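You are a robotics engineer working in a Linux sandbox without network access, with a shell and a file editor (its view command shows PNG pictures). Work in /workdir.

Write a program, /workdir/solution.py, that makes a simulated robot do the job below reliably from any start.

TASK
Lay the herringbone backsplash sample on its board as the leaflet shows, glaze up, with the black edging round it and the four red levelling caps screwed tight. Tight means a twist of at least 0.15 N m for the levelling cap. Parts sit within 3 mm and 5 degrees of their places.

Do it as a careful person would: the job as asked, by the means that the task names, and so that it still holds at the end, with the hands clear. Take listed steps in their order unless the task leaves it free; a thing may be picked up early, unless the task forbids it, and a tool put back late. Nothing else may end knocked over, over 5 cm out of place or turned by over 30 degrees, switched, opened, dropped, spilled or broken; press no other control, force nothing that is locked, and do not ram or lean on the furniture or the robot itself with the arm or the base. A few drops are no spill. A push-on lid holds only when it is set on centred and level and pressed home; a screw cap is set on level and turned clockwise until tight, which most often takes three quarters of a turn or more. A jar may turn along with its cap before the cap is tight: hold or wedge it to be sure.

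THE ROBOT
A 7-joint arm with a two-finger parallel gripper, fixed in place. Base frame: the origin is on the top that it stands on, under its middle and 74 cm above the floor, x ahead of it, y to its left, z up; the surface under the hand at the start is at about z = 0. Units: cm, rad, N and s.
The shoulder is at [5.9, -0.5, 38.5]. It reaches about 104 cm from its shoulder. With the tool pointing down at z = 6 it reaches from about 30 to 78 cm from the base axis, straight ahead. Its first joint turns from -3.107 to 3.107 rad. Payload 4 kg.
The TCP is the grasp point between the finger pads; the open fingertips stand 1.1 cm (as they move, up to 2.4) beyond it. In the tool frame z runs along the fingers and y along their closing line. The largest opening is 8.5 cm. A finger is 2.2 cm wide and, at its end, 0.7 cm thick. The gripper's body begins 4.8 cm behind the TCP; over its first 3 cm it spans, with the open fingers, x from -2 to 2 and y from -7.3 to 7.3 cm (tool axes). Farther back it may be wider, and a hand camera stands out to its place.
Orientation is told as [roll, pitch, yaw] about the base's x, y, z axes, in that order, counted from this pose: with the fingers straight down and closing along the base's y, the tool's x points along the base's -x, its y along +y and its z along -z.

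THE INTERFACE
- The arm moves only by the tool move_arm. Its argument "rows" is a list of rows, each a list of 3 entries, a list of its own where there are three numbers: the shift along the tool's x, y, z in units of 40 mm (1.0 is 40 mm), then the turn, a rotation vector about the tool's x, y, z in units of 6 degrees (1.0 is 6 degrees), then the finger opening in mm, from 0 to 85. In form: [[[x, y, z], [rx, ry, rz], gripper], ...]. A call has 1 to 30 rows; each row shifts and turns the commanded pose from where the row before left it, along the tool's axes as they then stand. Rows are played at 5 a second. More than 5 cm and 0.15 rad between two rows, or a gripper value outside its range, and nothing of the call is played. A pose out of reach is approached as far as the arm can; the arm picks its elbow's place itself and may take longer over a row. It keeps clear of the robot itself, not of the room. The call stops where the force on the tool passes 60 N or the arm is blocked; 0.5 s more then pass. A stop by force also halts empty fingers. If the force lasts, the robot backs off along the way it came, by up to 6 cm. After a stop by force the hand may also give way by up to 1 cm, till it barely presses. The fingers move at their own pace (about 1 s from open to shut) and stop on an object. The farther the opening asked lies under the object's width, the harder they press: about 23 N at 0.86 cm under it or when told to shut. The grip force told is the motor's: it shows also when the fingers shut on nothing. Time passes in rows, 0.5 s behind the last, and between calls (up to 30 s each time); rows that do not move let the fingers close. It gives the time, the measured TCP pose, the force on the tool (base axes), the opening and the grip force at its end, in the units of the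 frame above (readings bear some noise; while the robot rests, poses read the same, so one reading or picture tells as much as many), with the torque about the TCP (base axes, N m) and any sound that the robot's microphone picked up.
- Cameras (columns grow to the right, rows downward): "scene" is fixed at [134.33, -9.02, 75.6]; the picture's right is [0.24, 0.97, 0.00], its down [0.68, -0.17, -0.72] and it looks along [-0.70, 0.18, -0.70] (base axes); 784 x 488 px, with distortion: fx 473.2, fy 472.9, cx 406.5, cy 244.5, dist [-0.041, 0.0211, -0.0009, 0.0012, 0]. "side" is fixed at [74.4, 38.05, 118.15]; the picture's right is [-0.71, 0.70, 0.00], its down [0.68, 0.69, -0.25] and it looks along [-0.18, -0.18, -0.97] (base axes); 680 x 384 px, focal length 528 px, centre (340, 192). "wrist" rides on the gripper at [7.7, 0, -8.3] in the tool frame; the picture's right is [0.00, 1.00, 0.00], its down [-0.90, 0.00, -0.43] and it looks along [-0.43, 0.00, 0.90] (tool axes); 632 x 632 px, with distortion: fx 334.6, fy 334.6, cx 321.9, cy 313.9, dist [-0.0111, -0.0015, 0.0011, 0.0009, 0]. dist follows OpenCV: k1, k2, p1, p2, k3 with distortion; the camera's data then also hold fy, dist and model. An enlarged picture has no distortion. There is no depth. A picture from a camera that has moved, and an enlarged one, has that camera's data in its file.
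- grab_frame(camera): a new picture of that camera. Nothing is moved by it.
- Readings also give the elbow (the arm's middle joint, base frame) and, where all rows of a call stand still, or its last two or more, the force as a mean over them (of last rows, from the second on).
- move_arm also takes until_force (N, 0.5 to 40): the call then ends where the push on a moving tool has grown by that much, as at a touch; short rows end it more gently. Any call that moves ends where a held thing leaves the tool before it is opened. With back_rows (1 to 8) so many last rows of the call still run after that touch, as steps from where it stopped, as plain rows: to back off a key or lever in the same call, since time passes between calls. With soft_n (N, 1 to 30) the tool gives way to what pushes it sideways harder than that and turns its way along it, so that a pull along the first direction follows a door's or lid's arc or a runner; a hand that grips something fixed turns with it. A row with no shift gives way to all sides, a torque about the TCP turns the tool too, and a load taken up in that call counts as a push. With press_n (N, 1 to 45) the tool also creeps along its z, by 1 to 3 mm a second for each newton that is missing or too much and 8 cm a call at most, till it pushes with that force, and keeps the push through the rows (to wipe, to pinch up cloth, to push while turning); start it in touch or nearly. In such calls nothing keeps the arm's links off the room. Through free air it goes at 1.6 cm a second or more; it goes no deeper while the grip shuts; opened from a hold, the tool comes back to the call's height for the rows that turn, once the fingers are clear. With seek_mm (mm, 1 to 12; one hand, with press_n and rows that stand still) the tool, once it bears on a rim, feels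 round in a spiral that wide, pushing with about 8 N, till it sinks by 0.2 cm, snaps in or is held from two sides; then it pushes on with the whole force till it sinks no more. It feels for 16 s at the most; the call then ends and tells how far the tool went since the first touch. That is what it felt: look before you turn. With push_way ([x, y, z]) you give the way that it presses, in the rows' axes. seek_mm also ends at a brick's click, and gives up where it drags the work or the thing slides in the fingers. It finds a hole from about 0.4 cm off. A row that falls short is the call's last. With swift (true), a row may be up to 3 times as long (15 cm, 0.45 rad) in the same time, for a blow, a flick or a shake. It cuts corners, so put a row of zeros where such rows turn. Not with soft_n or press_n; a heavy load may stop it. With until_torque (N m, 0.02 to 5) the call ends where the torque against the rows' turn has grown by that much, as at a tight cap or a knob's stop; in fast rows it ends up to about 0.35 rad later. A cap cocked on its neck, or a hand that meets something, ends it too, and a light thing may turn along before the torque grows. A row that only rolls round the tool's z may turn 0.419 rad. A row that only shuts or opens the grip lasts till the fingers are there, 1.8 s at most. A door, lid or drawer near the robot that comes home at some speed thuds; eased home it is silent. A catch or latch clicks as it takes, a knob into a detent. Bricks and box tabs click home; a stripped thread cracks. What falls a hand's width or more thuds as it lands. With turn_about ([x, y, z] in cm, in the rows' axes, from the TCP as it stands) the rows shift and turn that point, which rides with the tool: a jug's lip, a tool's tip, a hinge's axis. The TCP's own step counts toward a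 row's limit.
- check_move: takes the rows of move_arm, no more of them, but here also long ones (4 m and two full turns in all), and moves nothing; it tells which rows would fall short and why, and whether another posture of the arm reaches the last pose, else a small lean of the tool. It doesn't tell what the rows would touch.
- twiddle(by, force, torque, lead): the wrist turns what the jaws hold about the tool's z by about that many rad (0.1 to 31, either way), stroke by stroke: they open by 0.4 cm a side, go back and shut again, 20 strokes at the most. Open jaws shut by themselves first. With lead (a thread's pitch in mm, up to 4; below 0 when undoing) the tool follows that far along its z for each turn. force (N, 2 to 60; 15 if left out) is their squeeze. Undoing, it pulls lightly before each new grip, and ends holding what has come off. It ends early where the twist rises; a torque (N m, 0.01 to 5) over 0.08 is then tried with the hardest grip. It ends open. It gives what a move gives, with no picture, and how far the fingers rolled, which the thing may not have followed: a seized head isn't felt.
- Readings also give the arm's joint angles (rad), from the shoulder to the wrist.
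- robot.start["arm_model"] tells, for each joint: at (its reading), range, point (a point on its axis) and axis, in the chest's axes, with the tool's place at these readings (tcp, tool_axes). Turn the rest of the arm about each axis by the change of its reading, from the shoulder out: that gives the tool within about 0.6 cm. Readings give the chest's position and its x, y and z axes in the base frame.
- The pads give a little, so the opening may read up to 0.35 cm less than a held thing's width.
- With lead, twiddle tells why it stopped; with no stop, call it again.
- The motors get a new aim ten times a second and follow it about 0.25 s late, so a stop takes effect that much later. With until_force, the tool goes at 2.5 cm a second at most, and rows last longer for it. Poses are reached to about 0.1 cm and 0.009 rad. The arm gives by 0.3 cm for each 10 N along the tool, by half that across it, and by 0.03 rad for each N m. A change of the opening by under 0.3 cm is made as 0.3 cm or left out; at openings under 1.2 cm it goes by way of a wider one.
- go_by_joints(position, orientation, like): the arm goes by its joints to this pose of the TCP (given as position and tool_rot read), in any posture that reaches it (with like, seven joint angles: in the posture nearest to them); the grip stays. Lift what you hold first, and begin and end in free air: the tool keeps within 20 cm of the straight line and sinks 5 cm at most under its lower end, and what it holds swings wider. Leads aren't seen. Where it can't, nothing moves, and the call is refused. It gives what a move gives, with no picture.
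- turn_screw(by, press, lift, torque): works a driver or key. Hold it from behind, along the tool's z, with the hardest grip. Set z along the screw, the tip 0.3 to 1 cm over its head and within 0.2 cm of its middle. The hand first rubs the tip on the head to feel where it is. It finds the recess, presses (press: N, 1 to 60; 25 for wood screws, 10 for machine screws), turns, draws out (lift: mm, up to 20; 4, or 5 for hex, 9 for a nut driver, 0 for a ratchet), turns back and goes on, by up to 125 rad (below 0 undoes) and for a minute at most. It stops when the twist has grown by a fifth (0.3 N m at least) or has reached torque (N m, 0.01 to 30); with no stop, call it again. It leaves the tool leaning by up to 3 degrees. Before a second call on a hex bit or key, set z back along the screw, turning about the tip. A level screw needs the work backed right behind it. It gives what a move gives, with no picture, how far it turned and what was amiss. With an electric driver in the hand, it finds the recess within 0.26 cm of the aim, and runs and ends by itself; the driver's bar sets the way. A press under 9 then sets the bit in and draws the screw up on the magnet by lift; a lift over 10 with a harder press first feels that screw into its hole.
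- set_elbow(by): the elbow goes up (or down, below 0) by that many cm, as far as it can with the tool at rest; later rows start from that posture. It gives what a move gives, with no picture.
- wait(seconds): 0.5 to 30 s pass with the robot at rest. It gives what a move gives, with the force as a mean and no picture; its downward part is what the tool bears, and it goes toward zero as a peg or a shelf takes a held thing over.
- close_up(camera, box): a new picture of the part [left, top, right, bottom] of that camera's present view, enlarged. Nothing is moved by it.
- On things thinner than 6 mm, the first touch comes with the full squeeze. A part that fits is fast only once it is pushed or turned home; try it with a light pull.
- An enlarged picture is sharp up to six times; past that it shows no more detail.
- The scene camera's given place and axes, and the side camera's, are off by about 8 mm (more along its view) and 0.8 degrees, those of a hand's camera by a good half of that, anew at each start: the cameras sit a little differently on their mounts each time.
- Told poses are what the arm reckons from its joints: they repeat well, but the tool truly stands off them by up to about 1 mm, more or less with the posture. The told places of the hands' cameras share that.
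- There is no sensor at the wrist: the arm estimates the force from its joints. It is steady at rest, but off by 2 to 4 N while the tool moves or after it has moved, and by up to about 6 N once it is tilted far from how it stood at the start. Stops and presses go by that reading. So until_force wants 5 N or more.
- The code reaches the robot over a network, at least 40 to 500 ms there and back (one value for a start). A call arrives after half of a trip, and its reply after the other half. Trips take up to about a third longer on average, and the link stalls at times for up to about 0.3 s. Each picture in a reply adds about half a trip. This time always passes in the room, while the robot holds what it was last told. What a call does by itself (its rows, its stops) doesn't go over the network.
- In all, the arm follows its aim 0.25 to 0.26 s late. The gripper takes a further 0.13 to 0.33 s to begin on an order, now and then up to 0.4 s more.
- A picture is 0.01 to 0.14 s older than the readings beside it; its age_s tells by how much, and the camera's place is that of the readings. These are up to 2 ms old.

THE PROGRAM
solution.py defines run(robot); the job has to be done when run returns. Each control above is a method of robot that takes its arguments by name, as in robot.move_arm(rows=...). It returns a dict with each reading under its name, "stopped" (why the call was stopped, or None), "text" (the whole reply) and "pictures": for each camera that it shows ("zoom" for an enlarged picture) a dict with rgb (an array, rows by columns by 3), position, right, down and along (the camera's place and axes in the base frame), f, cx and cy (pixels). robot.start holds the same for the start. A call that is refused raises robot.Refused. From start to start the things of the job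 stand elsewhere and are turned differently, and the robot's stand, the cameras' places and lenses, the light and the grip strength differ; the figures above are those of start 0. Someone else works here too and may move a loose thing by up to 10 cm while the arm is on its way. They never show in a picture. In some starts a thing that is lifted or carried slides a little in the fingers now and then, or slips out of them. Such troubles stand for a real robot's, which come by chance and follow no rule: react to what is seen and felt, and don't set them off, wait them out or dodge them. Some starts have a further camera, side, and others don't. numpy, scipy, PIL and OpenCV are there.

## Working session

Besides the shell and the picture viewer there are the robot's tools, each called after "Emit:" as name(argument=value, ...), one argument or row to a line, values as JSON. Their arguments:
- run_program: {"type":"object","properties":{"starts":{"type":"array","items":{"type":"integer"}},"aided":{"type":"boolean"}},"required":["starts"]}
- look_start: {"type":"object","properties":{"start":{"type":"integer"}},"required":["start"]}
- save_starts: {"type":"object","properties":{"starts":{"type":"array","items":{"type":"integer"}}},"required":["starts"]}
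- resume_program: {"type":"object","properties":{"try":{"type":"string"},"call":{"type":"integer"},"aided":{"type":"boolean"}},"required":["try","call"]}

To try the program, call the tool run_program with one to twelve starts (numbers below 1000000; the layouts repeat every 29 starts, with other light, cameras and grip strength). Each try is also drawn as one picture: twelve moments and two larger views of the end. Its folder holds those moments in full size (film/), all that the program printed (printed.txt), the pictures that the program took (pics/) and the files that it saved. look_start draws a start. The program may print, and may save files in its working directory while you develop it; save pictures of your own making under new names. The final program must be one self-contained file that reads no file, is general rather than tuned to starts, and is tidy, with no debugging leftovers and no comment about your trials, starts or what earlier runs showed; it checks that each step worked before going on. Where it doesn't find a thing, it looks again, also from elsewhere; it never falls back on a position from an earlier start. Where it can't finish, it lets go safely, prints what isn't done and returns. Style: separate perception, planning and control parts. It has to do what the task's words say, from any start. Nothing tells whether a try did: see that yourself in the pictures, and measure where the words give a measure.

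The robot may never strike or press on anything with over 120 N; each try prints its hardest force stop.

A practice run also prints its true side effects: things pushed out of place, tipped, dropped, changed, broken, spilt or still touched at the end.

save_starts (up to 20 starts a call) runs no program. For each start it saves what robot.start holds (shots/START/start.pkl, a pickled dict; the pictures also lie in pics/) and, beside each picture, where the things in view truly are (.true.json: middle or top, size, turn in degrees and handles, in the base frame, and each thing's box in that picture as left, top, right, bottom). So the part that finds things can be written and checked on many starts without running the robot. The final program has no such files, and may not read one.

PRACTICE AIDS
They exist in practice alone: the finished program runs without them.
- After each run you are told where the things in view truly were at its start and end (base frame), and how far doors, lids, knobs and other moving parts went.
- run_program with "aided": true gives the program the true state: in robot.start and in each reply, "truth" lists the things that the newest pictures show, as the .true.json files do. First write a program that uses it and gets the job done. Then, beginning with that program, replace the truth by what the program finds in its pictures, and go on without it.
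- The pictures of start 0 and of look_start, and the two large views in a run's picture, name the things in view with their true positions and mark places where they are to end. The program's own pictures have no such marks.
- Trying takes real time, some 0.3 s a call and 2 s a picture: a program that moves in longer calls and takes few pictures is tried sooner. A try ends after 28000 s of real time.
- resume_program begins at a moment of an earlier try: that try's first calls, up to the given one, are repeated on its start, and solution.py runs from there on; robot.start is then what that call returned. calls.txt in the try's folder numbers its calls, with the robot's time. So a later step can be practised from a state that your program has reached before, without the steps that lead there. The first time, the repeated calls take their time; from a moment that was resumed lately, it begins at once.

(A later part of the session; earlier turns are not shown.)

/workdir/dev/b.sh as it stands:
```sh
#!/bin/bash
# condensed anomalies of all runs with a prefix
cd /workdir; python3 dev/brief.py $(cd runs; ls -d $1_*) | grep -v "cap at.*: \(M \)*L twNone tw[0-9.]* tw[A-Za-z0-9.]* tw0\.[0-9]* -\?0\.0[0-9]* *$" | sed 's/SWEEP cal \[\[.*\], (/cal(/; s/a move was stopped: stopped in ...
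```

Emit:
run_program(
  starts=[3059,3060,3061,3062,3063,3064,3065,3066,3067,3068,3069,3070],
)

```text
start 3059: the program ran to its end; ended at 1304 s after 539 calls; force stops 0; side effects: none; picture: runs/060_start3059/film.png
truly, at the start (base frame, cm): tile sample board middle [52.3, 17.8, 2.1], turned 132.0 degrees; white half tile middle [62.6, 33.4, 0.5], turned -140.0 degrees; white tile middle [85.3, 8.1, 0.5], turned -47.0 degrees; white tile middle [97.2, -5.2, 0.5], turned -144.0 degrees; white tile middle [77.5, 4.3, 0.5], turned 148.0 degrees; white tile middle [75.6, -28.0, 0.5], turned 122.0 degrees; white half tile middle [41.7, 38.9, 0.5], turned -176.0 degrees; green tile middle [62.2, -18.4, 0.5], turned 154.0 degrees; green half tile middle [34.7, 31.5, 0.5], turned 125.0 degrees; green tile middle [89.7, -21.0, 0.5], turned 52.0 degrees; green tile middle [66.5, -0.6, 0.5], turned 46.0 degrees; green half tile middle [30.4, 25.9, 0.5], turned 141.0 degrees; green tile middle [74.0, -11.0, 0.5], turned 93.0 degrees; short black edging middle [29.0, 43.0, 0.8], turned 130.0 degrees; short black edging middle [21.6, 49.1, 0.8], turned 125.0 degrees; long black edging middle [18.7, 60.8, 0.8], turned 133.0 degrees
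truly, at the end (base frame, cm): tile sample board middle [52.4, 17.8, 2.1], turned 132.0 degrees; white half tile middle [59.0, 23.9, 2.1], turned -137.0 degrees; white tile middle [52.7, 10.8, 2.1], turned 43.0 degrees; white tile middle [45.8, 26.5, 2.1], turned -138.0 degrees; white tile middle [60.4, 10.4, 2.1], turned -137.0 degrees; white tile middle [53.4, 26.1, 2.1], turned -138.0 degrees; white half tile middle [47.0, 13.0, 2.1], turned -139.0 degrees; green tile middle [64.5, 17.9, 2.1], turned 132.0 degrees; green half tile middle [51.8, 31.9, 2.1], turned 132.0 degrees; green tile middle [41.6, 19.0, 2.1], turned -48.0 degrees; green tile middle [56.8, 18.3, 2.1], turned -48.0 degrees; green half tile middle [54.4, 5.0, 2.1], turned 132.0 degrees; green tile middle [49.2, 18.6, 2.1], turned 133.0 degrees; short black edging middle [62.6, 7.5, 2.4], turned 132.0 degrees; short black edging middle [43.1, 28.9, 2.4], turned 132.0 degrees; long black edging middle [44.3, 10.5, 2.4], turned 42.0 degrees

start 3060: the program ran to its end; ended at 1339 s after 497 calls; force stops 0; side effects: none; picture: runs/060_start3060/film.png
truly, at the start (base frame, cm): tile sample board middle [53.8, 18.4, 2.1], turned 135.0 degrees; white half tile middle [45.5, 51.1, 0.5], turned 69.0 degrees; white tile middle [86.9, 8.9, 0.5], turned -37.0 degrees; white tile middle [97.7, -5.0, 0.5], turned -47.0 degrees; white tile middle [78.0, -0.1, 0.5], turned 139.0 degrees; white tile middle [94.0, -13.8, 0.5], turned 116.0 degrees; white half tile middle [42.9, 38.0, 0.5], turned 140.0 degrees; green tile middle [69.5, -1.9, 0.5], turned 133.0 degrees; green half tile middle [37.1, 34.0, 0.5], turned 126.0 degrees; green tile middle [81.3, -18.2, 0.5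], turned -118.0 degrees; green tile middle [66.6, -8.7, 0.5], turned 133.0 degrees; green half tile middle [29.6, 27.2, 0.5], turned 121.0 degrees; green tile middle [71.0, -28.6, 0.5], turned 119.0 degrees; short black edging middle [26.9, 44.2, 0.8], turned 130.0 degrees; short black edging middle [14.5, 56.4, 0.8], turned 128.0 degrees; long black edging middle [18.7, 46.7, 0.8], turned 141.0 degrees
truly, at the end (base frame, cm): tile sample board middle [53.7, 18.5, 2.1], turned 135.0 degrees; white half tile middle [48.6, 13.4, 2.1], turned 44.0 degrees; white tile middle [54.5, 26.8, 2.1], turned 45.0 degrees; white tile middle [46.8, 26.8, 2.1], turned 45.0 degrees; white tile middle [62.1, 11.5, 2.1], turned -135.0 degrees; white tile middle [54.4, 11.5, 2.1], turned -135.0 degrees; white half tile middle [60.2, 24.9, 2.1], turned 135.0 degrees; green tile middle [50.6, 19.1, 2.1], turned 135.0 degrees; green half tile middle [52.6, 32.5, 2.1], turned 44.0 degrees; green tile middle [42.9, 19.2, 2.1], turned -44.0 degrees; green tile middle [65.9, 19.1, 2.1], turned 135.0 degrees; green half tile middle [56.2, 5.8, 2.1], turned 135.0 degrees; green tile middle [58.2, 19.1, 2.1], turned 135.0 degrees; short black edging middle [64.4, 8.6, 2.4], turned 135.0 degrees; short black edging middle [44.1, 29.2, 2.4], turned 135.0 degrees; long black edging middle [46.0, 10.8, 2.4], turned 45.0 degrees

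start 3061: the program ran to its end; ended at 1239 s after 481 calls; force stops 0; side effects: none; picture: runs/060_start3061/film.png
truly, at the start (base frame, cm): tile sample board middle [52.5, 17.7, 2.1], turned -46.0 degrees; white half tile middle [54.1, 43.2, 0.5], turned 151.0 degrees; white tile middle [79.2, 9.6, 0.5], turned 137.0 degrees; white tile middle [94.4, -5.7, 0.5], turned 134.0 degrees; white tile middle [73.5, 4.1, 0.5], turned 140.0 degrees; white tile middle [82.7, -4.3, 0.5], turned 130.0 degrees; white half tile middle [37.2, 56.7, 0.5], turned 39.0 degrees; green tile middle [70.3, -3.2, 0.5], turned 136.0 degrees; green half tile middle [37.4, 32.6, 0.5], turned 140.0 degrees; green tile middle [77.6, -17.7, 0.5], turned -90.0 degrees; green tile middle [64.0, -6.7, 0.5], turned 133.0 degrees; green half tile middle [28.0, 27.6, 0.5], turned 138.0 degrees; green tile middle [65.5, -22.6, 0.5], turned 102.0 degrees; short black edging middle [27.1, 42.6, 0.8], turned 140.0 degrees; short black edging middle [21.8, 45.8, 0.8], turned 140.0 degrees; long black edging middle [23.2, 53.1, 0.8], turned 134.0 degrees
truly, at the end (base frame, cm): tile sample board middle [52.5, 17.7, 2.1], turned -46.0 degrees; white half tile middle [46.0, 11.5, 2.1], turned 135.0 degrees; white tile middle [51.7, 9.5, 2.1], turned 44.0 degrees; white tile middle [59.3, 9.3, 2.1], turned -136.0 degrees; white tile middle [44.4, 24.8, 2.1], turned -136.0 degrees; white tile middle [52.0, 24.7, 2.1], turned -136.0 degrees; white half tile middle [57.6, 22.7, 2.1], turned 44.0 degrees; green tile middle [48.0, 17.1, 2.1], turned 134.0 degrees; green half tile middle [50.2, 30.5, 2.1], turned 135.0 degrees; green tile middle [63.3, 16.8, 2.1], turned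 -46.0 degrees; green tile middle [40.4, 17.3, 2.1], turned 134.0 degrees; green half tile middle [53.4, 3.7, 2.1], turned 134.0 degrees; green tile middle [55.6, 17.0, 2.1], turned 134.0 degrees; short black edging middle [42.0, 27.7, 2.4], turned 134.0 degrees; short black edging middle [62.0, 6.8, 2.4], turned 134.0 degrees; long black edging middle [60.3, 25.3, 2.4], turned 44.0 degrees

start 3062: the program ran to its end; ended at 1309 s after 693 calls; force stops 0; side effects: dr front tipped; dr front was pushed out of place; picture: runs/060_start3062/film.png
truly, at the start (base frame, cm): tile sample board middle [54.9, 17.4, 2.1], turned 135.0 degrees; white half tile middle [47.3, 42.0, 0.5], turned 139.0 degrees; white tile middle [82.7, 10.0, 0.5], turned 81.0 degrees; white tile middle [89.8, -0.2, 0.5], turned 157.0 degrees; white tile middle [75.4, 1.9, 0.5], turned 137.0 degrees; white tile middle [90.1, -17.9, 0.5], turned 128.0 degrees; white half tile middle [38.8, 30.9, 0.5], turned -42.0 degrees; green tile middle [69.7, -2.6, 0.5], turned 138.0 degrees; green half tile middle [58.9, 37.4, 0.5], turned -122.0 degrees; green tile middle [75.2, -15.1, 0.5], turned 144.0 degrees; green tile middle [62.3, -8.2, 0.5], turned 138.0 degrees; green half tile middle [21.9, 22.6, 0.5], turned 94.0 degrees; green tile middle [64.6, -23.6, 0.5], turned -145.0 degrees; short black edging middle [27.2, 39.4, 0.8], turned 141.0 degrees; short black edging middle [6.8, 45.9, 0.8], turned -56.0 degrees; long black edging middle [21.2, 45.0, 0.8], turned 140.0 degrees
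truly, at the end (base frame, cm): tile sample board middle [54.9, 17.4, 2.1], turned 135.0 degrees; white half tile middle [61.4, 23.8, 2.1], turned 135.0 degrees; white tile middle [55.6, 25.7, 2.1], turned 45.0 degrees; white tile middle [55.5, 10.4, 2.1], turned -135.0 degrees; white tile middle [63.3, 10.4, 2.1], turned -135.0 degrees; white tile middle [48.0, 25.7, 2.1], turned -135.0 degrees; white half tile middle [49.9, 12.3, 2.1], turned -46.0 degrees; green tile middle [59.4, 18.0, 2.1], turned 135.0 degrees; green half tile middle [53.7, 31.4, 2.1], turned -135.0 degrees; green tile middle [67.1, 18.0, 2.1], turned 135.0 degrees; green tile middle [44.2, 18.0, 2.1], turned 134.0 degrees; green half tile middle [57.5, 4.7, 2.1], turned 135.0 degrees; green tile middle [51.8, 18.0, 2.1], turned 134.0 degrees; short black edging middle [69.8, 1.6, 0.8], turned 134.0 degrees; short black edging middle [7.4, 53.9, 0.8], turned -57.0 degrees; long black edging middle [47.4, 9.7, 2.4], turned 45.0 degrees
Stopped: short edging at (14.4, 0.2) on the board: the part slipped out
Not done: short edging at (14.4, 0.2) on the board
Not done: levelling cap at (-8.1, 5.4) on the board
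Not done: levelling cap at (8.1, 5.4) on the board
Not done: levelling cap at (-8.1, -5.4) on the board
Not done: levelling cap at (8.1, -5.4) on the board

start 3063: the program ran to its end; ended at 1339 s after 509 calls; force stops 0; side effects: none; picture: runs/060_start3063/film.png
truly, at the start (base frame, cm): tile sample board middle [54.5, 17.0, 2.1], turned 137.0 degrees; white half tile middle [69.2, 27.5, 0.5], turned -151.0 degrees; white tile middle [82.5, 9.9, 0.5], turned 134.0 degrees; white tile middle [93.2, -0.2, 0.5], turned 122.0 degrees; white tile middle [76.0, 4.5, 0.5], turned 136.0 degrees; white tile middle [84.3, -4.9, 0.5], turned 150.0 degrees; white half tile middle [48.8, 44.2, 0.5], turned 0.0 degrees; green tile middle [65.8, -6.0, 0.5], turned 119.0 degrees; green half tile middle [41.0, 37.6, 0.5], turned -57.0 degrees; green tile middle [78.6, -11.6, 0.5], turned 129.0 degrees; green tile middle [56.4, -19.7, 0.5], turned -46.0 degrees; green half tile middle [32.5, 29.7, 0.5], turned 158.0 degrees; green tile middle [70.7, -23.4, 0.5], turned 29.0 degrees; short black edging middle [29.5, 44.1, 0.8], turned 135.0 degrees; short black edging middle [27.5, 48.5, 0.8], turned 127.0 degrees; long black edging middle [17.4, 48.4, 0.8], turned 129.0 degrees
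truly, at the end (base frame, cm): tile sample board middle [54.5, 17.0, 2.1], turned 137.0 degrees; white half tile middle [60.7, 23.6, 2.1], turned -134.0 degrees; white tile middle [54.9, 25.3, 2.1], turned -133.0 degrees; white tile middle [47.3, 25.0, 2.1], turned -133.0 degrees; white tile middle [63.0, 10.3, 2.1], turned -133.0 degrees; white tile middle [55.4, 10.1, 2.1], turned -134.0 degrees; white half tile middle [49.6, 11.8, 2.1], turned 46.0 degrees; green tile middle [51.3, 17.5, 2.1], turned 136.0 degrees; green half tile middle [52.8, 30.9, 2.1], turned -42.0 degrees; green tile middle [43.7, 17.3, 2.1], turned 138.0 degrees; green tile middle [66.6, 18.0, 2.1], turned -43.0 degrees; green half tile middle [57.5, 4.4, 2.1], turned 137.0 degrees; green tile middle [58.9, 17.7, 2.1], turned -43.0 degrees; short black edging middle [65.6, 7.7, 2.4], turned 137.0 degrees; short black edging middle [44.4, 27.4, 2.4], turned 137.0 degrees; long black edging middle [47.1, 9.1, 2.4], turned -133.0 degrees

start 3064: the program ran to its end; ended at 1302 s after 458 calls; force stops 0; side effects: none; picture: runs/060_start3064/film.png
truly, at the start (base frame, cm): tile sample board middle [45.3, 24.6, 2.1], turned 136.0 degrees; white half tile middle [22.5, 32.7, 0.5], turned -46.0 degrees; white tile middle [76.5, 18.2, 0.5], turned 138.0 degrees; white tile middle [88.2, -5.7, 0.5], turned -73.0 degrees; white tile middle [71.1, 13.0, 0.5], turned 131.0 degrees; white tile middle [78.2, 2.6, 0.5], turned 137.0 degrees; white half tile middle [57.7, 36.1, 0.5], turned 134.0 degrees; green tile middle [61.7, 2.8, 0.5], turned 137.0 degrees; green half tile middle [3.2, 53.4, 0.5], turned -173.0 degrees; green tile middle [73.7, -8.1, 0.5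], turned 9.0 degrees; green tile middle [56.4, -4.9, 0.5], turned -14.0 degrees; green half tile middle [34.3, 44.8, 0.5], turned -156.0 degrees; green tile middle [55.8, -25.6, 0.5], turned 13.0 degrees; short black edging middle [28.2, 55.7, 0.8], turned 136.0 degrees; short black edging middle [21.4, 54.1, 0.8], turned 138.0 degrees; long black edging middle [17.0, 57.7, 0.8], turned 138.0 degrees
truly, at the end (base frame, cm): tile sample board middle [45.3, 24.7, 2.1], turned 136.0 degrees; white half tile middle [51.6, 31.1, 2.1], turned -44.0 degrees; white tile middle [45.8, 33.0, 2.1], turned -134.0 degrees; white tile middle [38.2, 32.9, 2.1], turned 46.0 degrees; white tile middle [46.0, 17.7, 2.1], turned -134.0 degrees; white tile middle [53.7, 17.8, 2.1], turned -134.0 degrees; white half tile middle [40.3, 19.6, 2.1], turned 136.0 degrees; green tile middle [34.5, 25.2, 2.1], turned 136.0 degrees; green half tile middle [48.0, 12.0, 2.1], turned -134.0 degrees; green tile middle [49.8, 25.4, 2.1], turned -44.0 degrees; green tile middle [57.4, 25.5, 2.1], turned -44.0 degrees; green half tile middle [43.8, 38.7, 2.1], turned -134.0 degrees; green tile middle [42.1, 25.3, 2.1], turned -44.0 degrees; short black edging middle [56.1, 15.1, 2.4], turned 136.0 degrees; short black edging middle [35.4, 35.2, 2.4], turned 136.0 degrees; long black edging middle [37.7, 16.9, 2.4], turned 46.0 degrees

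start 3065: the program ran to its end; ended at 1323 s after 518 calls; force stops 0; side effects: none; picture: runs/060_start3065/film.png
truly, at the start (base frame, cm): tile sample board middle [59.5, 15.8, 2.1], turned -137.0 degrees; white half tile middle [48.0, 39.2, 0.5], turned 161.0 degrees; white tile middle [89.9, 2.7, 0.5], turned 139.0 degrees; white tile middle [101.8, -8.7, 0.5], turned 127.0 degrees; white tile middle [79.3, -0.1, 0.5], turned 131.0 degrees; white tile middle [92.3, -13.2, 0.5], turned 133.0 degrees; white half tile middle [36.2, 30.6, 0.5], turned -46.0 degrees; green tile middle [70.8, -4.2, 0.5], turned -39.0 degrees; green half tile middle [44.9, 25.9, 0.5], turned -44.0 degrees; green tile middle [89.9, -26.8, 0.5], turned 14.0 degrees; green tile middle [65.3, -12.5, 0.5], turned 124.0 degrees; green half tile middle [33.0, 22.0, 0.5], turned -51.0 degrees; green tile middle [61.8, -30.7, 0.5], turned -23.0 degrees; short black edging middle [32.8, 34.6, 0.8], turned 133.0 degrees; short black edging middle [33.4, 40.2, 0.8], turned 135.0 degrees; long black edging middle [29.0, 41.6, 0.8], turned 137.0 degrees
truly, at the end (base frame, cm): tile sample board middle [59.5, 15.8, 2.1], turned -137.0 degrees; white half tile middle [53.3, 22.4, 2.1], turned 133.0 degrees; white tile middle [51.3, 16.7, 2.1], turned 133.0 degrees; white tile middle [51.1, 9.1, 2.1], turned 134.0 degrees; white tile middle [66.7, 23.9, 2.1], turned 133.0 degrees; white tile middle [66.5, 16.3, 2.1], turned 134.0 degrees; white half tile middle [64.5, 10.6, 2.1], turned -45.0 degrees; green tile middle [59.1, 28.0, 2.1], turned 43.0 degrees; green half tile middle [72.3, 18.1, 2.1], turned -46.0 degrees; green tile middle [58.5, 5.0, 2.1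], turned 43.0 degrees; green tile middle [58.8, 12.7, 2.1], turned -137.0 degrees; green half tile middle [45.5, 15.0, 2.1], turned -47.0 degrees; green tile middle [59.0, 20.3, 2.1], turned 44.0 degrees; short black edging middle [69.5, 26.3, 2.4], turned 43.0 degrees; short black edging middle [48.5, 6.5, 2.4], turned 43.0 degrees; long black edging middle [67.0, 8.0, 2.4], turned 133.0 degrees

start 3066: the program ran to its end; ended at 1401 s after 523 calls; force stops 0; side effects: none; picture: runs/060_start3066/film.png
truly, at the start (base frame, cm): tile sample board middle [48.3, 24.5, 2.1], turned 134.0 degrees; white half tile middle [37.2, 46.7, 0.5], turned 128.0 degrees; white tile middle [74.7, 17.1, 0.5], turned 121.0 degrees; white tile middle [84.2, 7.8, 0.5], turned 134.0 degrees; white tile middle [69.3, 10.6, 0.5], turned 126.0 degrees; white tile middle [76.3, -8.2, 0.5], turned -131.0 degrees; white half tile middle [31.6, 41.7, 0.5], turned -123.0 degrees; green tile middle [64.4, 5.2, 0.5], turned 137.0 degrees; green half tile middle [25.5, 35.4, 0.5], turned 46.0 degrees; green tile middle [90.8, -1.2, 0.5], turned -153.0 degrees; green tile middle [59.6, -5.1, 0.5], turned 39.0 degrees; green half tile middle [14.2, 30.4, 0.5], turned -70.0 degrees; green tile middle [50.8, -19.5, 0.5], turned -139.0 degrees; short black edging middle [15.6, 44.9, 0.8], turned 127.0 degrees; short black edging middle [13.7, 50.8, 0.8], turned 132.0 degrees; long black edging middle [15.3, 59.5, 0.8], turned 134.0 degrees
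truly, at the end (base frame, cm): tile sample board middle [48.4, 24.5, 2.1], turned 134.0 degrees; white half tile middle [43.3, 19.5, 2.1], turned 134.0 degrees; white tile middle [49.2, 32.8, 2.1], turned -136.0 degrees; white tile middle [41.6, 32.9, 2.1], turned -136.0 degrees; white tile middle [56.5, 17.4, 2.1], turned -136.0 degrees; white tile middle [49.0, 17.5, 2.1], turned -136.0 degrees; white half tile middle [54.9, 30.8, 2.1], turned -136.0 degrees; green tile middle [52.9, 25.1, 2.1], turned 134.0 degrees; green half tile middle [47.4, 38.5, 2.1], turned 45.0 degrees; green tile middle [37.6, 25.4, 2.1], turned 134.0 degrees; green tile middle [60.5, 24.9, 2.1], turned -47.0 degrees; green half tile middle [50.7, 11.8, 2.1], turned -136.0 degrees; green tile middle [45.3, 25.2, 2.1], turned 134.0 degrees; short black edging middle [38.8, 35.3, 2.4], turned 134.0 degrees; short black edging middle [58.9, 14.6, 2.4], turned 134.0 degrees; long black edging middle [40.6, 16.9, 2.4], turned 44.0 degrees

start 3067: the program ran to its end; ended at 1355 s after 572 calls; force stops 0; side effects: none; picture: runs/060_start3067/film.png
truly, at the start (base frame, cm): tile sample board middle [57.6, 20.2, 2.1], turned 132.0 degrees; white half tile middle [61.9, 40.9, 0.5], turned -52.0 degrees; white tile middle [86.8, 15.3, 0.5], turned 136.0 degrees; white tile middle [99.1, -0.9, 0.5], turned 172.0 degrees; white tile middle [80.3, 8.5, 0.5], turned 132.0 degrees; white tile middle [63.4, -26.8, 0.5], turned 148.0 degrees; white half tile middle [47.8, 43.9, 0.5], turned 112.0 degrees; green tile middle [75.8, 2.6, 0.5], turned 135.0 degrees; green half tile middle [20.0, 31.3, 0.5], turned -81.0 degrees; green tile middle [85.0, -12.4,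 0.5], turned 62.0 degrees; green tile middle [67.9, -3.2, 0.5], turned 137.0 degrees; green half tile middle [33.1, 32.0, 0.5], turned 159.0 degrees; green tile middle [64.7, -11.2, 0.5], turned -59.0 degrees; short black edging middle [27.8, 62.3, 0.8], turned -31.0 degrees; short black edging middle [42.9, 48.4, 0.8], turned 132.0 degrees; long black edging middle [26.5, 52.8, 0.8], turned 135.0 degrees
truly, at the end (base frame, cm): tile sample board middle [57.7, 20.2, 2.1], turned 132.0 degrees; white half tile middle [64.4, 26.3, 2.1], turned -48.0 degrees; white tile middle [51.2, 28.9, 2.1], turned -138.0 degrees; white tile middle [58.0, 13.2, 2.1], turned -138.0 degrees; white tile middle [65.6, 12.8, 2.1], turned -137.0 degrees; white tile middle [58.8, 28.4, 2.1], turned -138.0 degrees; white half tile middle [52.3, 15.4, 2.1], turned 131.0 degrees; green tile middle [62.2, 20.7, 2.1], turned 132.0 degrees; green half tile middle [59.6, 7.4, 2.1], turned -137.0 degrees; green tile middle [47.0, 21.5, 2.1], turned -48.0 degrees; green tile middle [69.8, 20.3, 2.1], turned 132.0 degrees; green half tile middle [57.2, 34.3, 2.1], turned 131.0 degrees; green tile middle [54.6, 21.1, 2.1], turned -49.0 degrees; short black edging middle [48.6, 31.5, 2.4], turned -48.0 degrees; short black edging middle [67.9, 9.9, 2.4], turned 132.0 degrees; long black edging middle [49.6, 12.9, 2.4], turned 42.0 degrees

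start 3068: the program ran to its end; ended at 1308 s after 479 calls; force stops 0; side effects: none; picture: runs/060_start3068/film.png
truly, at the start (base frame, cm): tile sample board middle [49.5, 28.1, 2.1], turned 122.0 degrees; white half tile middle [40.2, 51.3, 0.5], turned 130.0 degrees; white tile middle [77.0, 16.1, 0.5], turned 138.0 degrees; white tile middle [85.4, 5.4, 0.5], turned -61.0 degrees; white tile middle [70.4, 11.6, 0.5], turned 136.0 degrees; white tile middle [77.8, 1.4, 0.5], turned 135.0 degrees; white half tile middle [32.3, 47.5, 0.5], turned 131.0 degrees; green tile middle [62.3, 4.4, 0.5], turned 155.0 degrees; green half tile middle [28.5, 39.1, 0.5], turned 133.0 degrees; green tile middle [75.1, -11.9, 0.5], turned 129.0 degrees; green tile middle [51.0, -13.6, 0.5], turned -83.0 degrees; green half tile middle [22.1, 33.9, 0.5], turned 129.0 degrees; green tile middle [64.1, -23.6, 0.5], turned 63.0 degrees; short black edging middle [20.8, 51.3, 0.8], turned 136.0 degrees; short black edging middle [12.7, 53.9, 0.8], turned 144.0 degrees; long black edging middle [12.4, 63.7, 0.8], turned -54.0 degrees
truly, at the end (base frame, cm): tile sample board middle [49.5, 28.1, 2.1], turned 122.0 degrees; white half tile middle [57.2, 32.8, 2.1], turned 33.0 degrees; white tile middle [48.6, 21.1, 2.1], turned -149.0 degrees; white tile middle [44.7, 37.8, 2.1], turned 31.0 degrees; white tile middle [52.1, 36.0, 2.1], turned -148.0 degrees; white tile middle [56.0, 19.4, 2.1], turned -148.0 degrees; white half tile middle [43.5, 24.4, 2.1], turned 122.0 degrees; green tile middle [61.4, 25.9, 2.1], turned 122.0 degrees; green half tile middle [49.2, 15.1, 2.1], turned 31.0 degrees; green tile middle [54.0, 27.7, 2.1],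 turned 122.0 degrees; green tile middle [46.6, 29.4, 2.1], turned 122.0 degrees; green half tile middle [51.5, 42.1, 2.1], turned 122.0 degrees; green tile middle [39.3, 31.2, 2.1], turned 122.0 degrees; short black edging middle [57.8, 16.2, 2.4], turned 122.0 degrees; short black edging middle [42.6, 40.8, 2.4], turned 122.0 degrees; long black edging middle [40.3, 22.4, 2.4], turned -148.0 degrees

start 3069: the program ran to its end; ended at 1358 s after 505 calls; force stops 0; side effects: none; picture: runs/060_start3069/film.png
truly, at the start (base frame, cm): tile sample board middle [47.9, 28.9, 2.1], turned 44.0 degrees; white half tile middle [41.1, 49.9, 0.5], turned 112.0 degrees; white tile middle [70.7, 19.8, 0.5], turned 151.0 degrees; white tile middle [84.6, 9.8, 0.5], turned -3.0 degrees; white tile middle [58.0, -16.4, 0.5], turned 30.0 degrees; white tile middle [84.6, -5.1, 0.5], turned 131.0 degrees; white half tile middle [27.5, 66.5, 0.5], turned 44.0 degrees; green tile middle [60.9, 1.8, 0.5], turned -103.0 degrees; green half tile middle [27.2, 41.9, 0.5], turned 111.0 degrees; green tile middle [74.4, 3.6, 0.5], turned 127.0 degrees; green tile middle [49.7, -12.3, 0.5], turned 48.0 degrees; green half tile middle [20.8, 36.6, 0.5], turned 123.0 degrees; green tile middle [72.6, -8.4, 0.5], turned 128.0 degrees; short black edging middle [22.5, 49.9, 0.8], turned 127.0 degrees; short black edging middle [16.2, 52.7, 0.8], turned 139.0 degrees; long black edging middle [13.4, 61.8, 0.8], turned -41.0 degrees
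truly, at the end (base frame, cm): tile sample board middle [47.9, 28.9, 2.1], turned 44.0 degrees; white half tile middle [54.1, 22.4, 2.1], turned 134.0 degrees; white tile middle [56.2, 28.1, 2.1], turned 134.0 degrees; white tile middle [40.9, 28.4, 2.1], turned -46.0 degrees; white tile middle [40.8, 20.8, 2.1], turned -46.0 degrees; white tile middle [56.3, 35.7, 2.1], turned 134.0 degrees; white half tile middle [42.9, 34.0, 2.1], turned 44.0 degrees; green tile middle [48.6, 32.0, 2.1], turned -136.0 degrees; green half tile middle [35.2, 26.5, 2.1], turned 134.0 degrees; green tile middle [48.5, 24.4, 2.1], turned -136.0 degrees; green tile middle [48.7, 39.6, 2.1], turned 44.0 degrees; green half tile middle [61.9, 29.9, 2.1], turned 133.0 degrees; green tile middle [48.3, 16.8, 2.1], turned -136.0 degrees; short black edging middle [58.7, 38.5, 2.4], turned 44.0 degrees; short black edging middle [38.0, 18.3, 2.4], turned 44.0 degrees; long black edging middle [40.3, 36.7, 2.4], turned -46.0 degrees

start 3070: the program ran to its end; ended at 1351 s after 518 calls; force stops 0; side effects: none; picture: runs/060_start3070/film.png
truly, at the start (base frame, cm): tile sample board middle [58.1, 20.5, 2.1], turned 139.0 degrees; white half tile middle [68.1, 36.6, 0.5], turned -48.0 degrees; white tile middle [86.0, 11.2, 0.5], turned 128.0 degrees; white tile middle [96.6, -2.2, 0.5], turned 149.0 degrees; white tile middle [78.8, 7.4, 0.5], turned 137.0 degrees; white tile middle [86.2, -6.7, 0.5], turned 127.0 degrees; white half tile middle [41.6, 42.4, 0.5], turned 72.0 degrees; green tile middle [75.1, 0.0, 0.5], turned 136.0 degrees; green half tile middle [51.0, 46.4, 0.5], turned 122.0 degrees; green tile middle [54.5, -18.9, 0.5], turned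 3.0 degrees; green tile middle [68.9, -8.3, 0.5], turned 121.0 degrees; green half tile middle [35.7, 31.5, 0.5], turned -115.0 degrees; green tile middle [74.9, -22.3, 0.5], turned -135.0 degrees; short black edging middle [33.4, 45.3, 0.8], turned 128.0 degrees; short black edging middle [27.4, 50.5, 0.8], turned 137.0 degrees; long black edging middle [27.9, 55.9, 0.8], turned 135.0 degrees
truly, at the end (base frame, cm): tile sample board middle [58.1, 20.5, 2.1], turned 139.0 degrees; white half tile middle [53.4, 15.1, 2.1], turned -40.0 degrees; white tile middle [50.6, 28.4, 2.1], turned -132.0 degrees; white tile middle [59.2, 13.6, 2.1], turned -131.0 degrees; white tile middle [66.8, 14.1, 2.1], turned -131.0 degrees; white tile middle [58.2, 28.8, 2.1], turned -131.0 degrees; white half tile middle [64.0, 27.3, 2.1], turned 50.0 degrees; green tile middle [70.1, 22.0, 2.1], turned 139.0 degrees; green half tile middle [61.4, 8.0, 2.1], turned 49.0 degrees; green tile middle [62.5, 21.4, 2.1], turned -41.0 degrees; green tile middle [54.9, 21.0, 2.1], turned 139.0 degrees; green half tile middle [56.0, 34.5, 2.1], turned -131.0 degrees; green tile middle [47.3, 20.5, 2.1], turned 138.0 degrees; short black edging middle [47.7, 30.6, 2.4], turned 139.0 degrees; short black edging middle [69.4, 11.5, 2.4], turned 139.0 degrees; long black edging middle [50.9, 12.4, 2.4], turned 49.0 degrees
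```

```bash
cd /workdir && bash dev/b.sh 060
```

```text
== 060_start3059 t1304 cal(53.04 18.39 0.00|132.4), 342] 
#49 t94 white tile at (5.4, -5.4): L !#60[the part did not lie between the fingers as it should] {new white tile(66.81 -32.37 -0.00)} L 0.009 
#257 t419 green tile at (8.1, 8.1): S {new green tile(75.38 -15.33 -0.00)} {gone green tile(74.73 -15.05 0.00)} L -0.01 
#337 t546 short edging at (-14.4, 0.2): L 0.249 0.249 NUDGE#366 0.209 -0.04 -0.02 
#424 t672 cap at (-8.1, 5.4): L twNone tw6.38 twNone tw1.04 0.009 
== 060_start3060 t1338 cal(54.38 19.13 -0.00|134.9), 335] 
#33 t60 white tile at (-10.8, 0.0): L SLIP TRACE#43 stray (77.97 -0.10 -0.00|139.4) L 0.017 
#267 t487 green tile at (8.1, 8.1): S {new green tile(75.65 -17.52 -0.00)} {gone green tile(73.73 -18.13 0.00)} L -0.01 
== 060_start3061 t1239 cal(51.70 17.07 -0.00|-46.0), 341] 
#114 t203 white tile at (10.8, 0.0): S {new green tile(72.50 -5.06 -0.00)} {gone green tile(70.11 -3.21 -0.00)} L 0.000 
#270 t457 green half tile at (-10.8, 8.1): L SLIP TRACE#280 stray (37.30 32.69 -0.00|49.6) L -0.01 
== 060_start3062 t1309 cal(55.60 17.99 -0.00|134.9), 328] 
#335 t637 short edging at (14.4, 0.2): L !#345[the part did not lie between the fingers as it should] {new short edging(7.18 53.99 -0.00)} L !#360[the fingers met something beside the part] L !#366[the fingers met something beside the part] TRACE#366 stray None stray None SWEEP TRACE#392 stray None 
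== 060_start3063 t1338 cal(55.10 17.71 0.00|137.0), 340] 
#210 t384 green half tile at (10.8, -8.1): {new levelling cap(19.83 25.05 -0.00)} L -0.02 
#288 t513 long edging at (0.0, 11.8): L 0.079 0.489 NUDGE#319 0.489 -0.02 0.009 
== 060_start3064 t1302 cal(46.00 25.22 -0.00|135.8), 331] 
#314 t593 short edging at (14.4, 0.2): L !#323[the part did not lie between the fingers as it should] {new short edging(16.80 60.18 -0.00)} L -0.03 -0.02 
== 060_start3065 t1322 cal(58.94 16.58 0.00|-136.5), 326] 
#100 t183 white tile at (-5.4, 5.4): S {new white tile(74.43 -21.89 -0.00)} {gone white tile(72.85 -22.19 0.00)} L 0.004 
#409 t806 cap at (8.1, 5.4): L !#417[the part did not lie between the fingers as it should] {new levelling cap(49.00 42.80 -0.00)} L twNone tw6.14 tw0.48 tw0.00 -0.00 
== 060_start3066 t1400 cal(49.01 25.25 0.00|134.0), 337] 
#33 t64 white tile at (-10.8, 0.0): L !#41[the part did not lie between the fingers as it should] L 0.087 
#99 t198 white tile at (-5.4, 5.4): {new white tile(68.31 -5.08 -0.00)} L -0.02 
#226 t418 green tile at (2.7, 2.7): L 0.360 !#246[the part does not sit in its place] TRACE#246 stray (45.41 25.07 1.94|133.6 lean0.072) NUDGE#251 0.410 -0.01 
#318 t591 long edging at (0.0, 11.8): L 0.069 0.479 NUDGE#346 0.499 -0.04 -0.04 
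== 060_start3067 t1355 cal(58.32 20.95 -0.00|132.0), 339] 
#31 t52 white tile at (-10.8, 0.0): L !#39[the part did not lie between the fingers as it should] L -0.00 
#58 t112 white tile at (5.4, -5.4): {new white tile(67.52 -33.71 0.00)} L -0.01 
#311 t512 long edging at (0.0, 11.8): L SLIP TRACE#322 stray (30.92 45.20 2.65|26.1 lean0.019) M TRACE#337 stray (21.01 35.19 0.00|175.9) L 0.479 0.109 NUDGE#385 0.499 -0.00 -0.02 
== 060_start3068 t1308 cal(50.27 28.51 0.00|121.7), 352] 
#276 t496 long edging at (0.0, 11.8): L 0.489 0.079 NUDGE#301 0.489 -0.02 -0.02 
== 060_start3069 t1357 cal(48.57 28.29 0.00|44.1), 345] 
#29 t59 white tile at (-10.8, 0.0): L !#37[the part did not lie between the fingers as it should] L 0.007 
#56 t124 white tile at (5.4, -5.4): {new white tile(77.73 18.09 -0.00)} L 0.054 
#305 t568 long edging at (0.0, 11.8): L 0.479 0.069 NUDGE#330 0.459 -0.06 -0.02 
== 060_start3070 t1351 cal(58.69 21.30 0.00|138.7), 343] 
#31 t56 white tile at (-10.8, 0.0): L SLIP TRACE#42 stray (76.45 7.73 0.10|172.0 lean0.023) L 0.007 
#151 t286 white tile at (10.8, 0.0): M S {new white tile(76.39 5.67 0.00)} {gone white tile(75.51 5.30 0.00)} L 0.010 
#384 t672 short edging at (14.4, 0.2): L -0.02 -0.03 DOUBT(view413 short edging(69.33 11.66 1.60) 
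Stopped: short edging at (14.4, 0.2) on the board: the part slipped out
Not done: short edging at (14.4, 0.2) on the board
Not done: levelling cap at (-8.1, 5.4) on the board
Not done: levelling cap at (8.1, 5.4) on the board
Not done: levelling cap at (-8.1, -5.4) on the board
Not done: levelling cap at (8.1, -5.4) on the board
```

```bash
cd /workdir && python3 dev/brief.py 060_start3062 | tail -8 | cut -c1-1500; ls runs/060_start3062; ls runs/060_start3062/pics | sed -n '60,200p' | tr '\n' ' '
```

```text
== 060_start3062 t1309 SWEEP cal [[-0.289, -0.004, 1.337, -0.001, -0.001, -0.0], (55.60 17.99 -0.00|134.9), 328] [1.6s] 
#335 t637 short edging at (14.4, 0.2): L !#345[the part did not lie between the fingers as it should] {new short edging(7.18 53.99 -0.00)} L !#360[the fingers met something beside the part] L !#366[the fingers met something beside the part] TRACE#366 stray None stray None SWEEP TRACE#392 stray None stray None TRACE#405 stray None stray None TRACE#414 stray None stray None SWEEP TRACE#440 stray None stray None TRACE#448 stray (51.45 5.07 0.95|133.4 lean0.047) TRACE#452 stray None stray None SWEEP TRACE#480 stray None stray (64.40 7.17 0.19|44.9 lean0.044) TRACE#489 stray None stray None SWEEP TRACE#516 stray None stray None TRACE#524 stray None stray None TRACE#533 stray None stray None SWEEP TRACE#560 stray None stray None TRACE#568 stray None stray None SWEEP TRACE#595 stray (64.58 7.03 1.78|47.0 lean0.015) TRACE#599 stray (64.41 6.86 1.43|47.1 lean0.015) SWEEP TRACE#622 stray (51.56 5.
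calls.txt
film
film.png
log.txt
pics
printed.txt
roll690.pkl
solution.py
stock32.pkl
stock393.pkl
stock441.pkl
stock481.pkl
stock517.pkl
stock561.pkl
stock596.pkl
stock623.pkl
texts.txt
158_wrist.png 172_wrist.json 172_wrist.png 180_wrist.json 180_wrist.png 192_wrist.json 192_wrist.png 200_wrist.json 200_wrist.png 212_wrist.json 212_wrist.png 214_wrist.json 214_wrist.png 223_wrist.json 223_wrist.png 235_wrist.json 235_wrist.png 242_wrist.json 242_wrist.png 254_wrist.json 254_wrist.png 262_wrist.json 262_wrist.png 274_wrist.json 274_wrist.png 276_wrist.json 276_wrist.png 283_wrist.json 283_wrist.png 295_wrist.json 295_wrist.png 302_wrist.json 302_wrist.png 314_wrist.json 314_wrist.png 322_wrist.json 322_wrist.png 333_wrist.json 333_wrist.png 335_wrist.json 335_wrist.png 344_wrist.json 344_wrist.png 347_wrist.json 347_wrist.png 361_wrist.json 361_wrist.png 368_wrist.json 368_wrist.png 371_wrist.json 371_wrist.png 386_wrist.json 386_wrist.png 396_wrist.json 396_wrist.png 399_wrist.json 399_wrist.png 401_wrist.json 401_wrist.png 403_wrist.json 403_wrist.png 410_wrist.json 410_wrist.png 417_wrist.json 417_wrist.png 419_wrist.json 419_wrist.png 421_wrist.json 421_wrist.png 423_wrist.json 423_wrist.png 425_wrist.json 425_wrist.png 427_wrist.json 427_wrist.png 429_wrist.json 429_wrist.png 431_wrist.json 431_wrist.png 433_wrist.json 433_wrist.png 435_wrist.json 435_wrist.png 437_wrist.json 437_wrist.png 440_wrist.json 440_wrist.png 442_wrist.json 442_wrist.png 446_wrist.json 446_wrist.png 448_wrist.json 448_wrist.png 451_wrist.json 451_wrist.png 456_wrist.json 456_wrist.png 458_wrist.json 458_wrist.png 460_wrist.json 460_wrist.png 463_wrist.json 463_wrist.png 465_wrist.json 465_wrist.png 467_wrist.json 467_wrist.png 469_wrist.json 469_wrist.png 471_wrist.json 471_wrist.png 473_wrist.json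 473_wrist.png 476_wrist.json 476_wrist.png 478_wrist.json 478_wrist.png 480_wrist.json 480_wrist.png 482_wrist.json 482_wrist.png 484_wrist.json 484_wrist.png 486_wrist.json 486_wrist.png 488_wrist.json 488_wrist.png 490_wrist.json 490_wrist.png 492_wrist.json 492_wrist.png 494_wrist.json 494_wrist.png 496_wrist.json 496_wrist.png 498_wrist.json 498_wrist.png 500_wrist.json 500_wrist.png 503_wrist.json 503_wrist.png 
```

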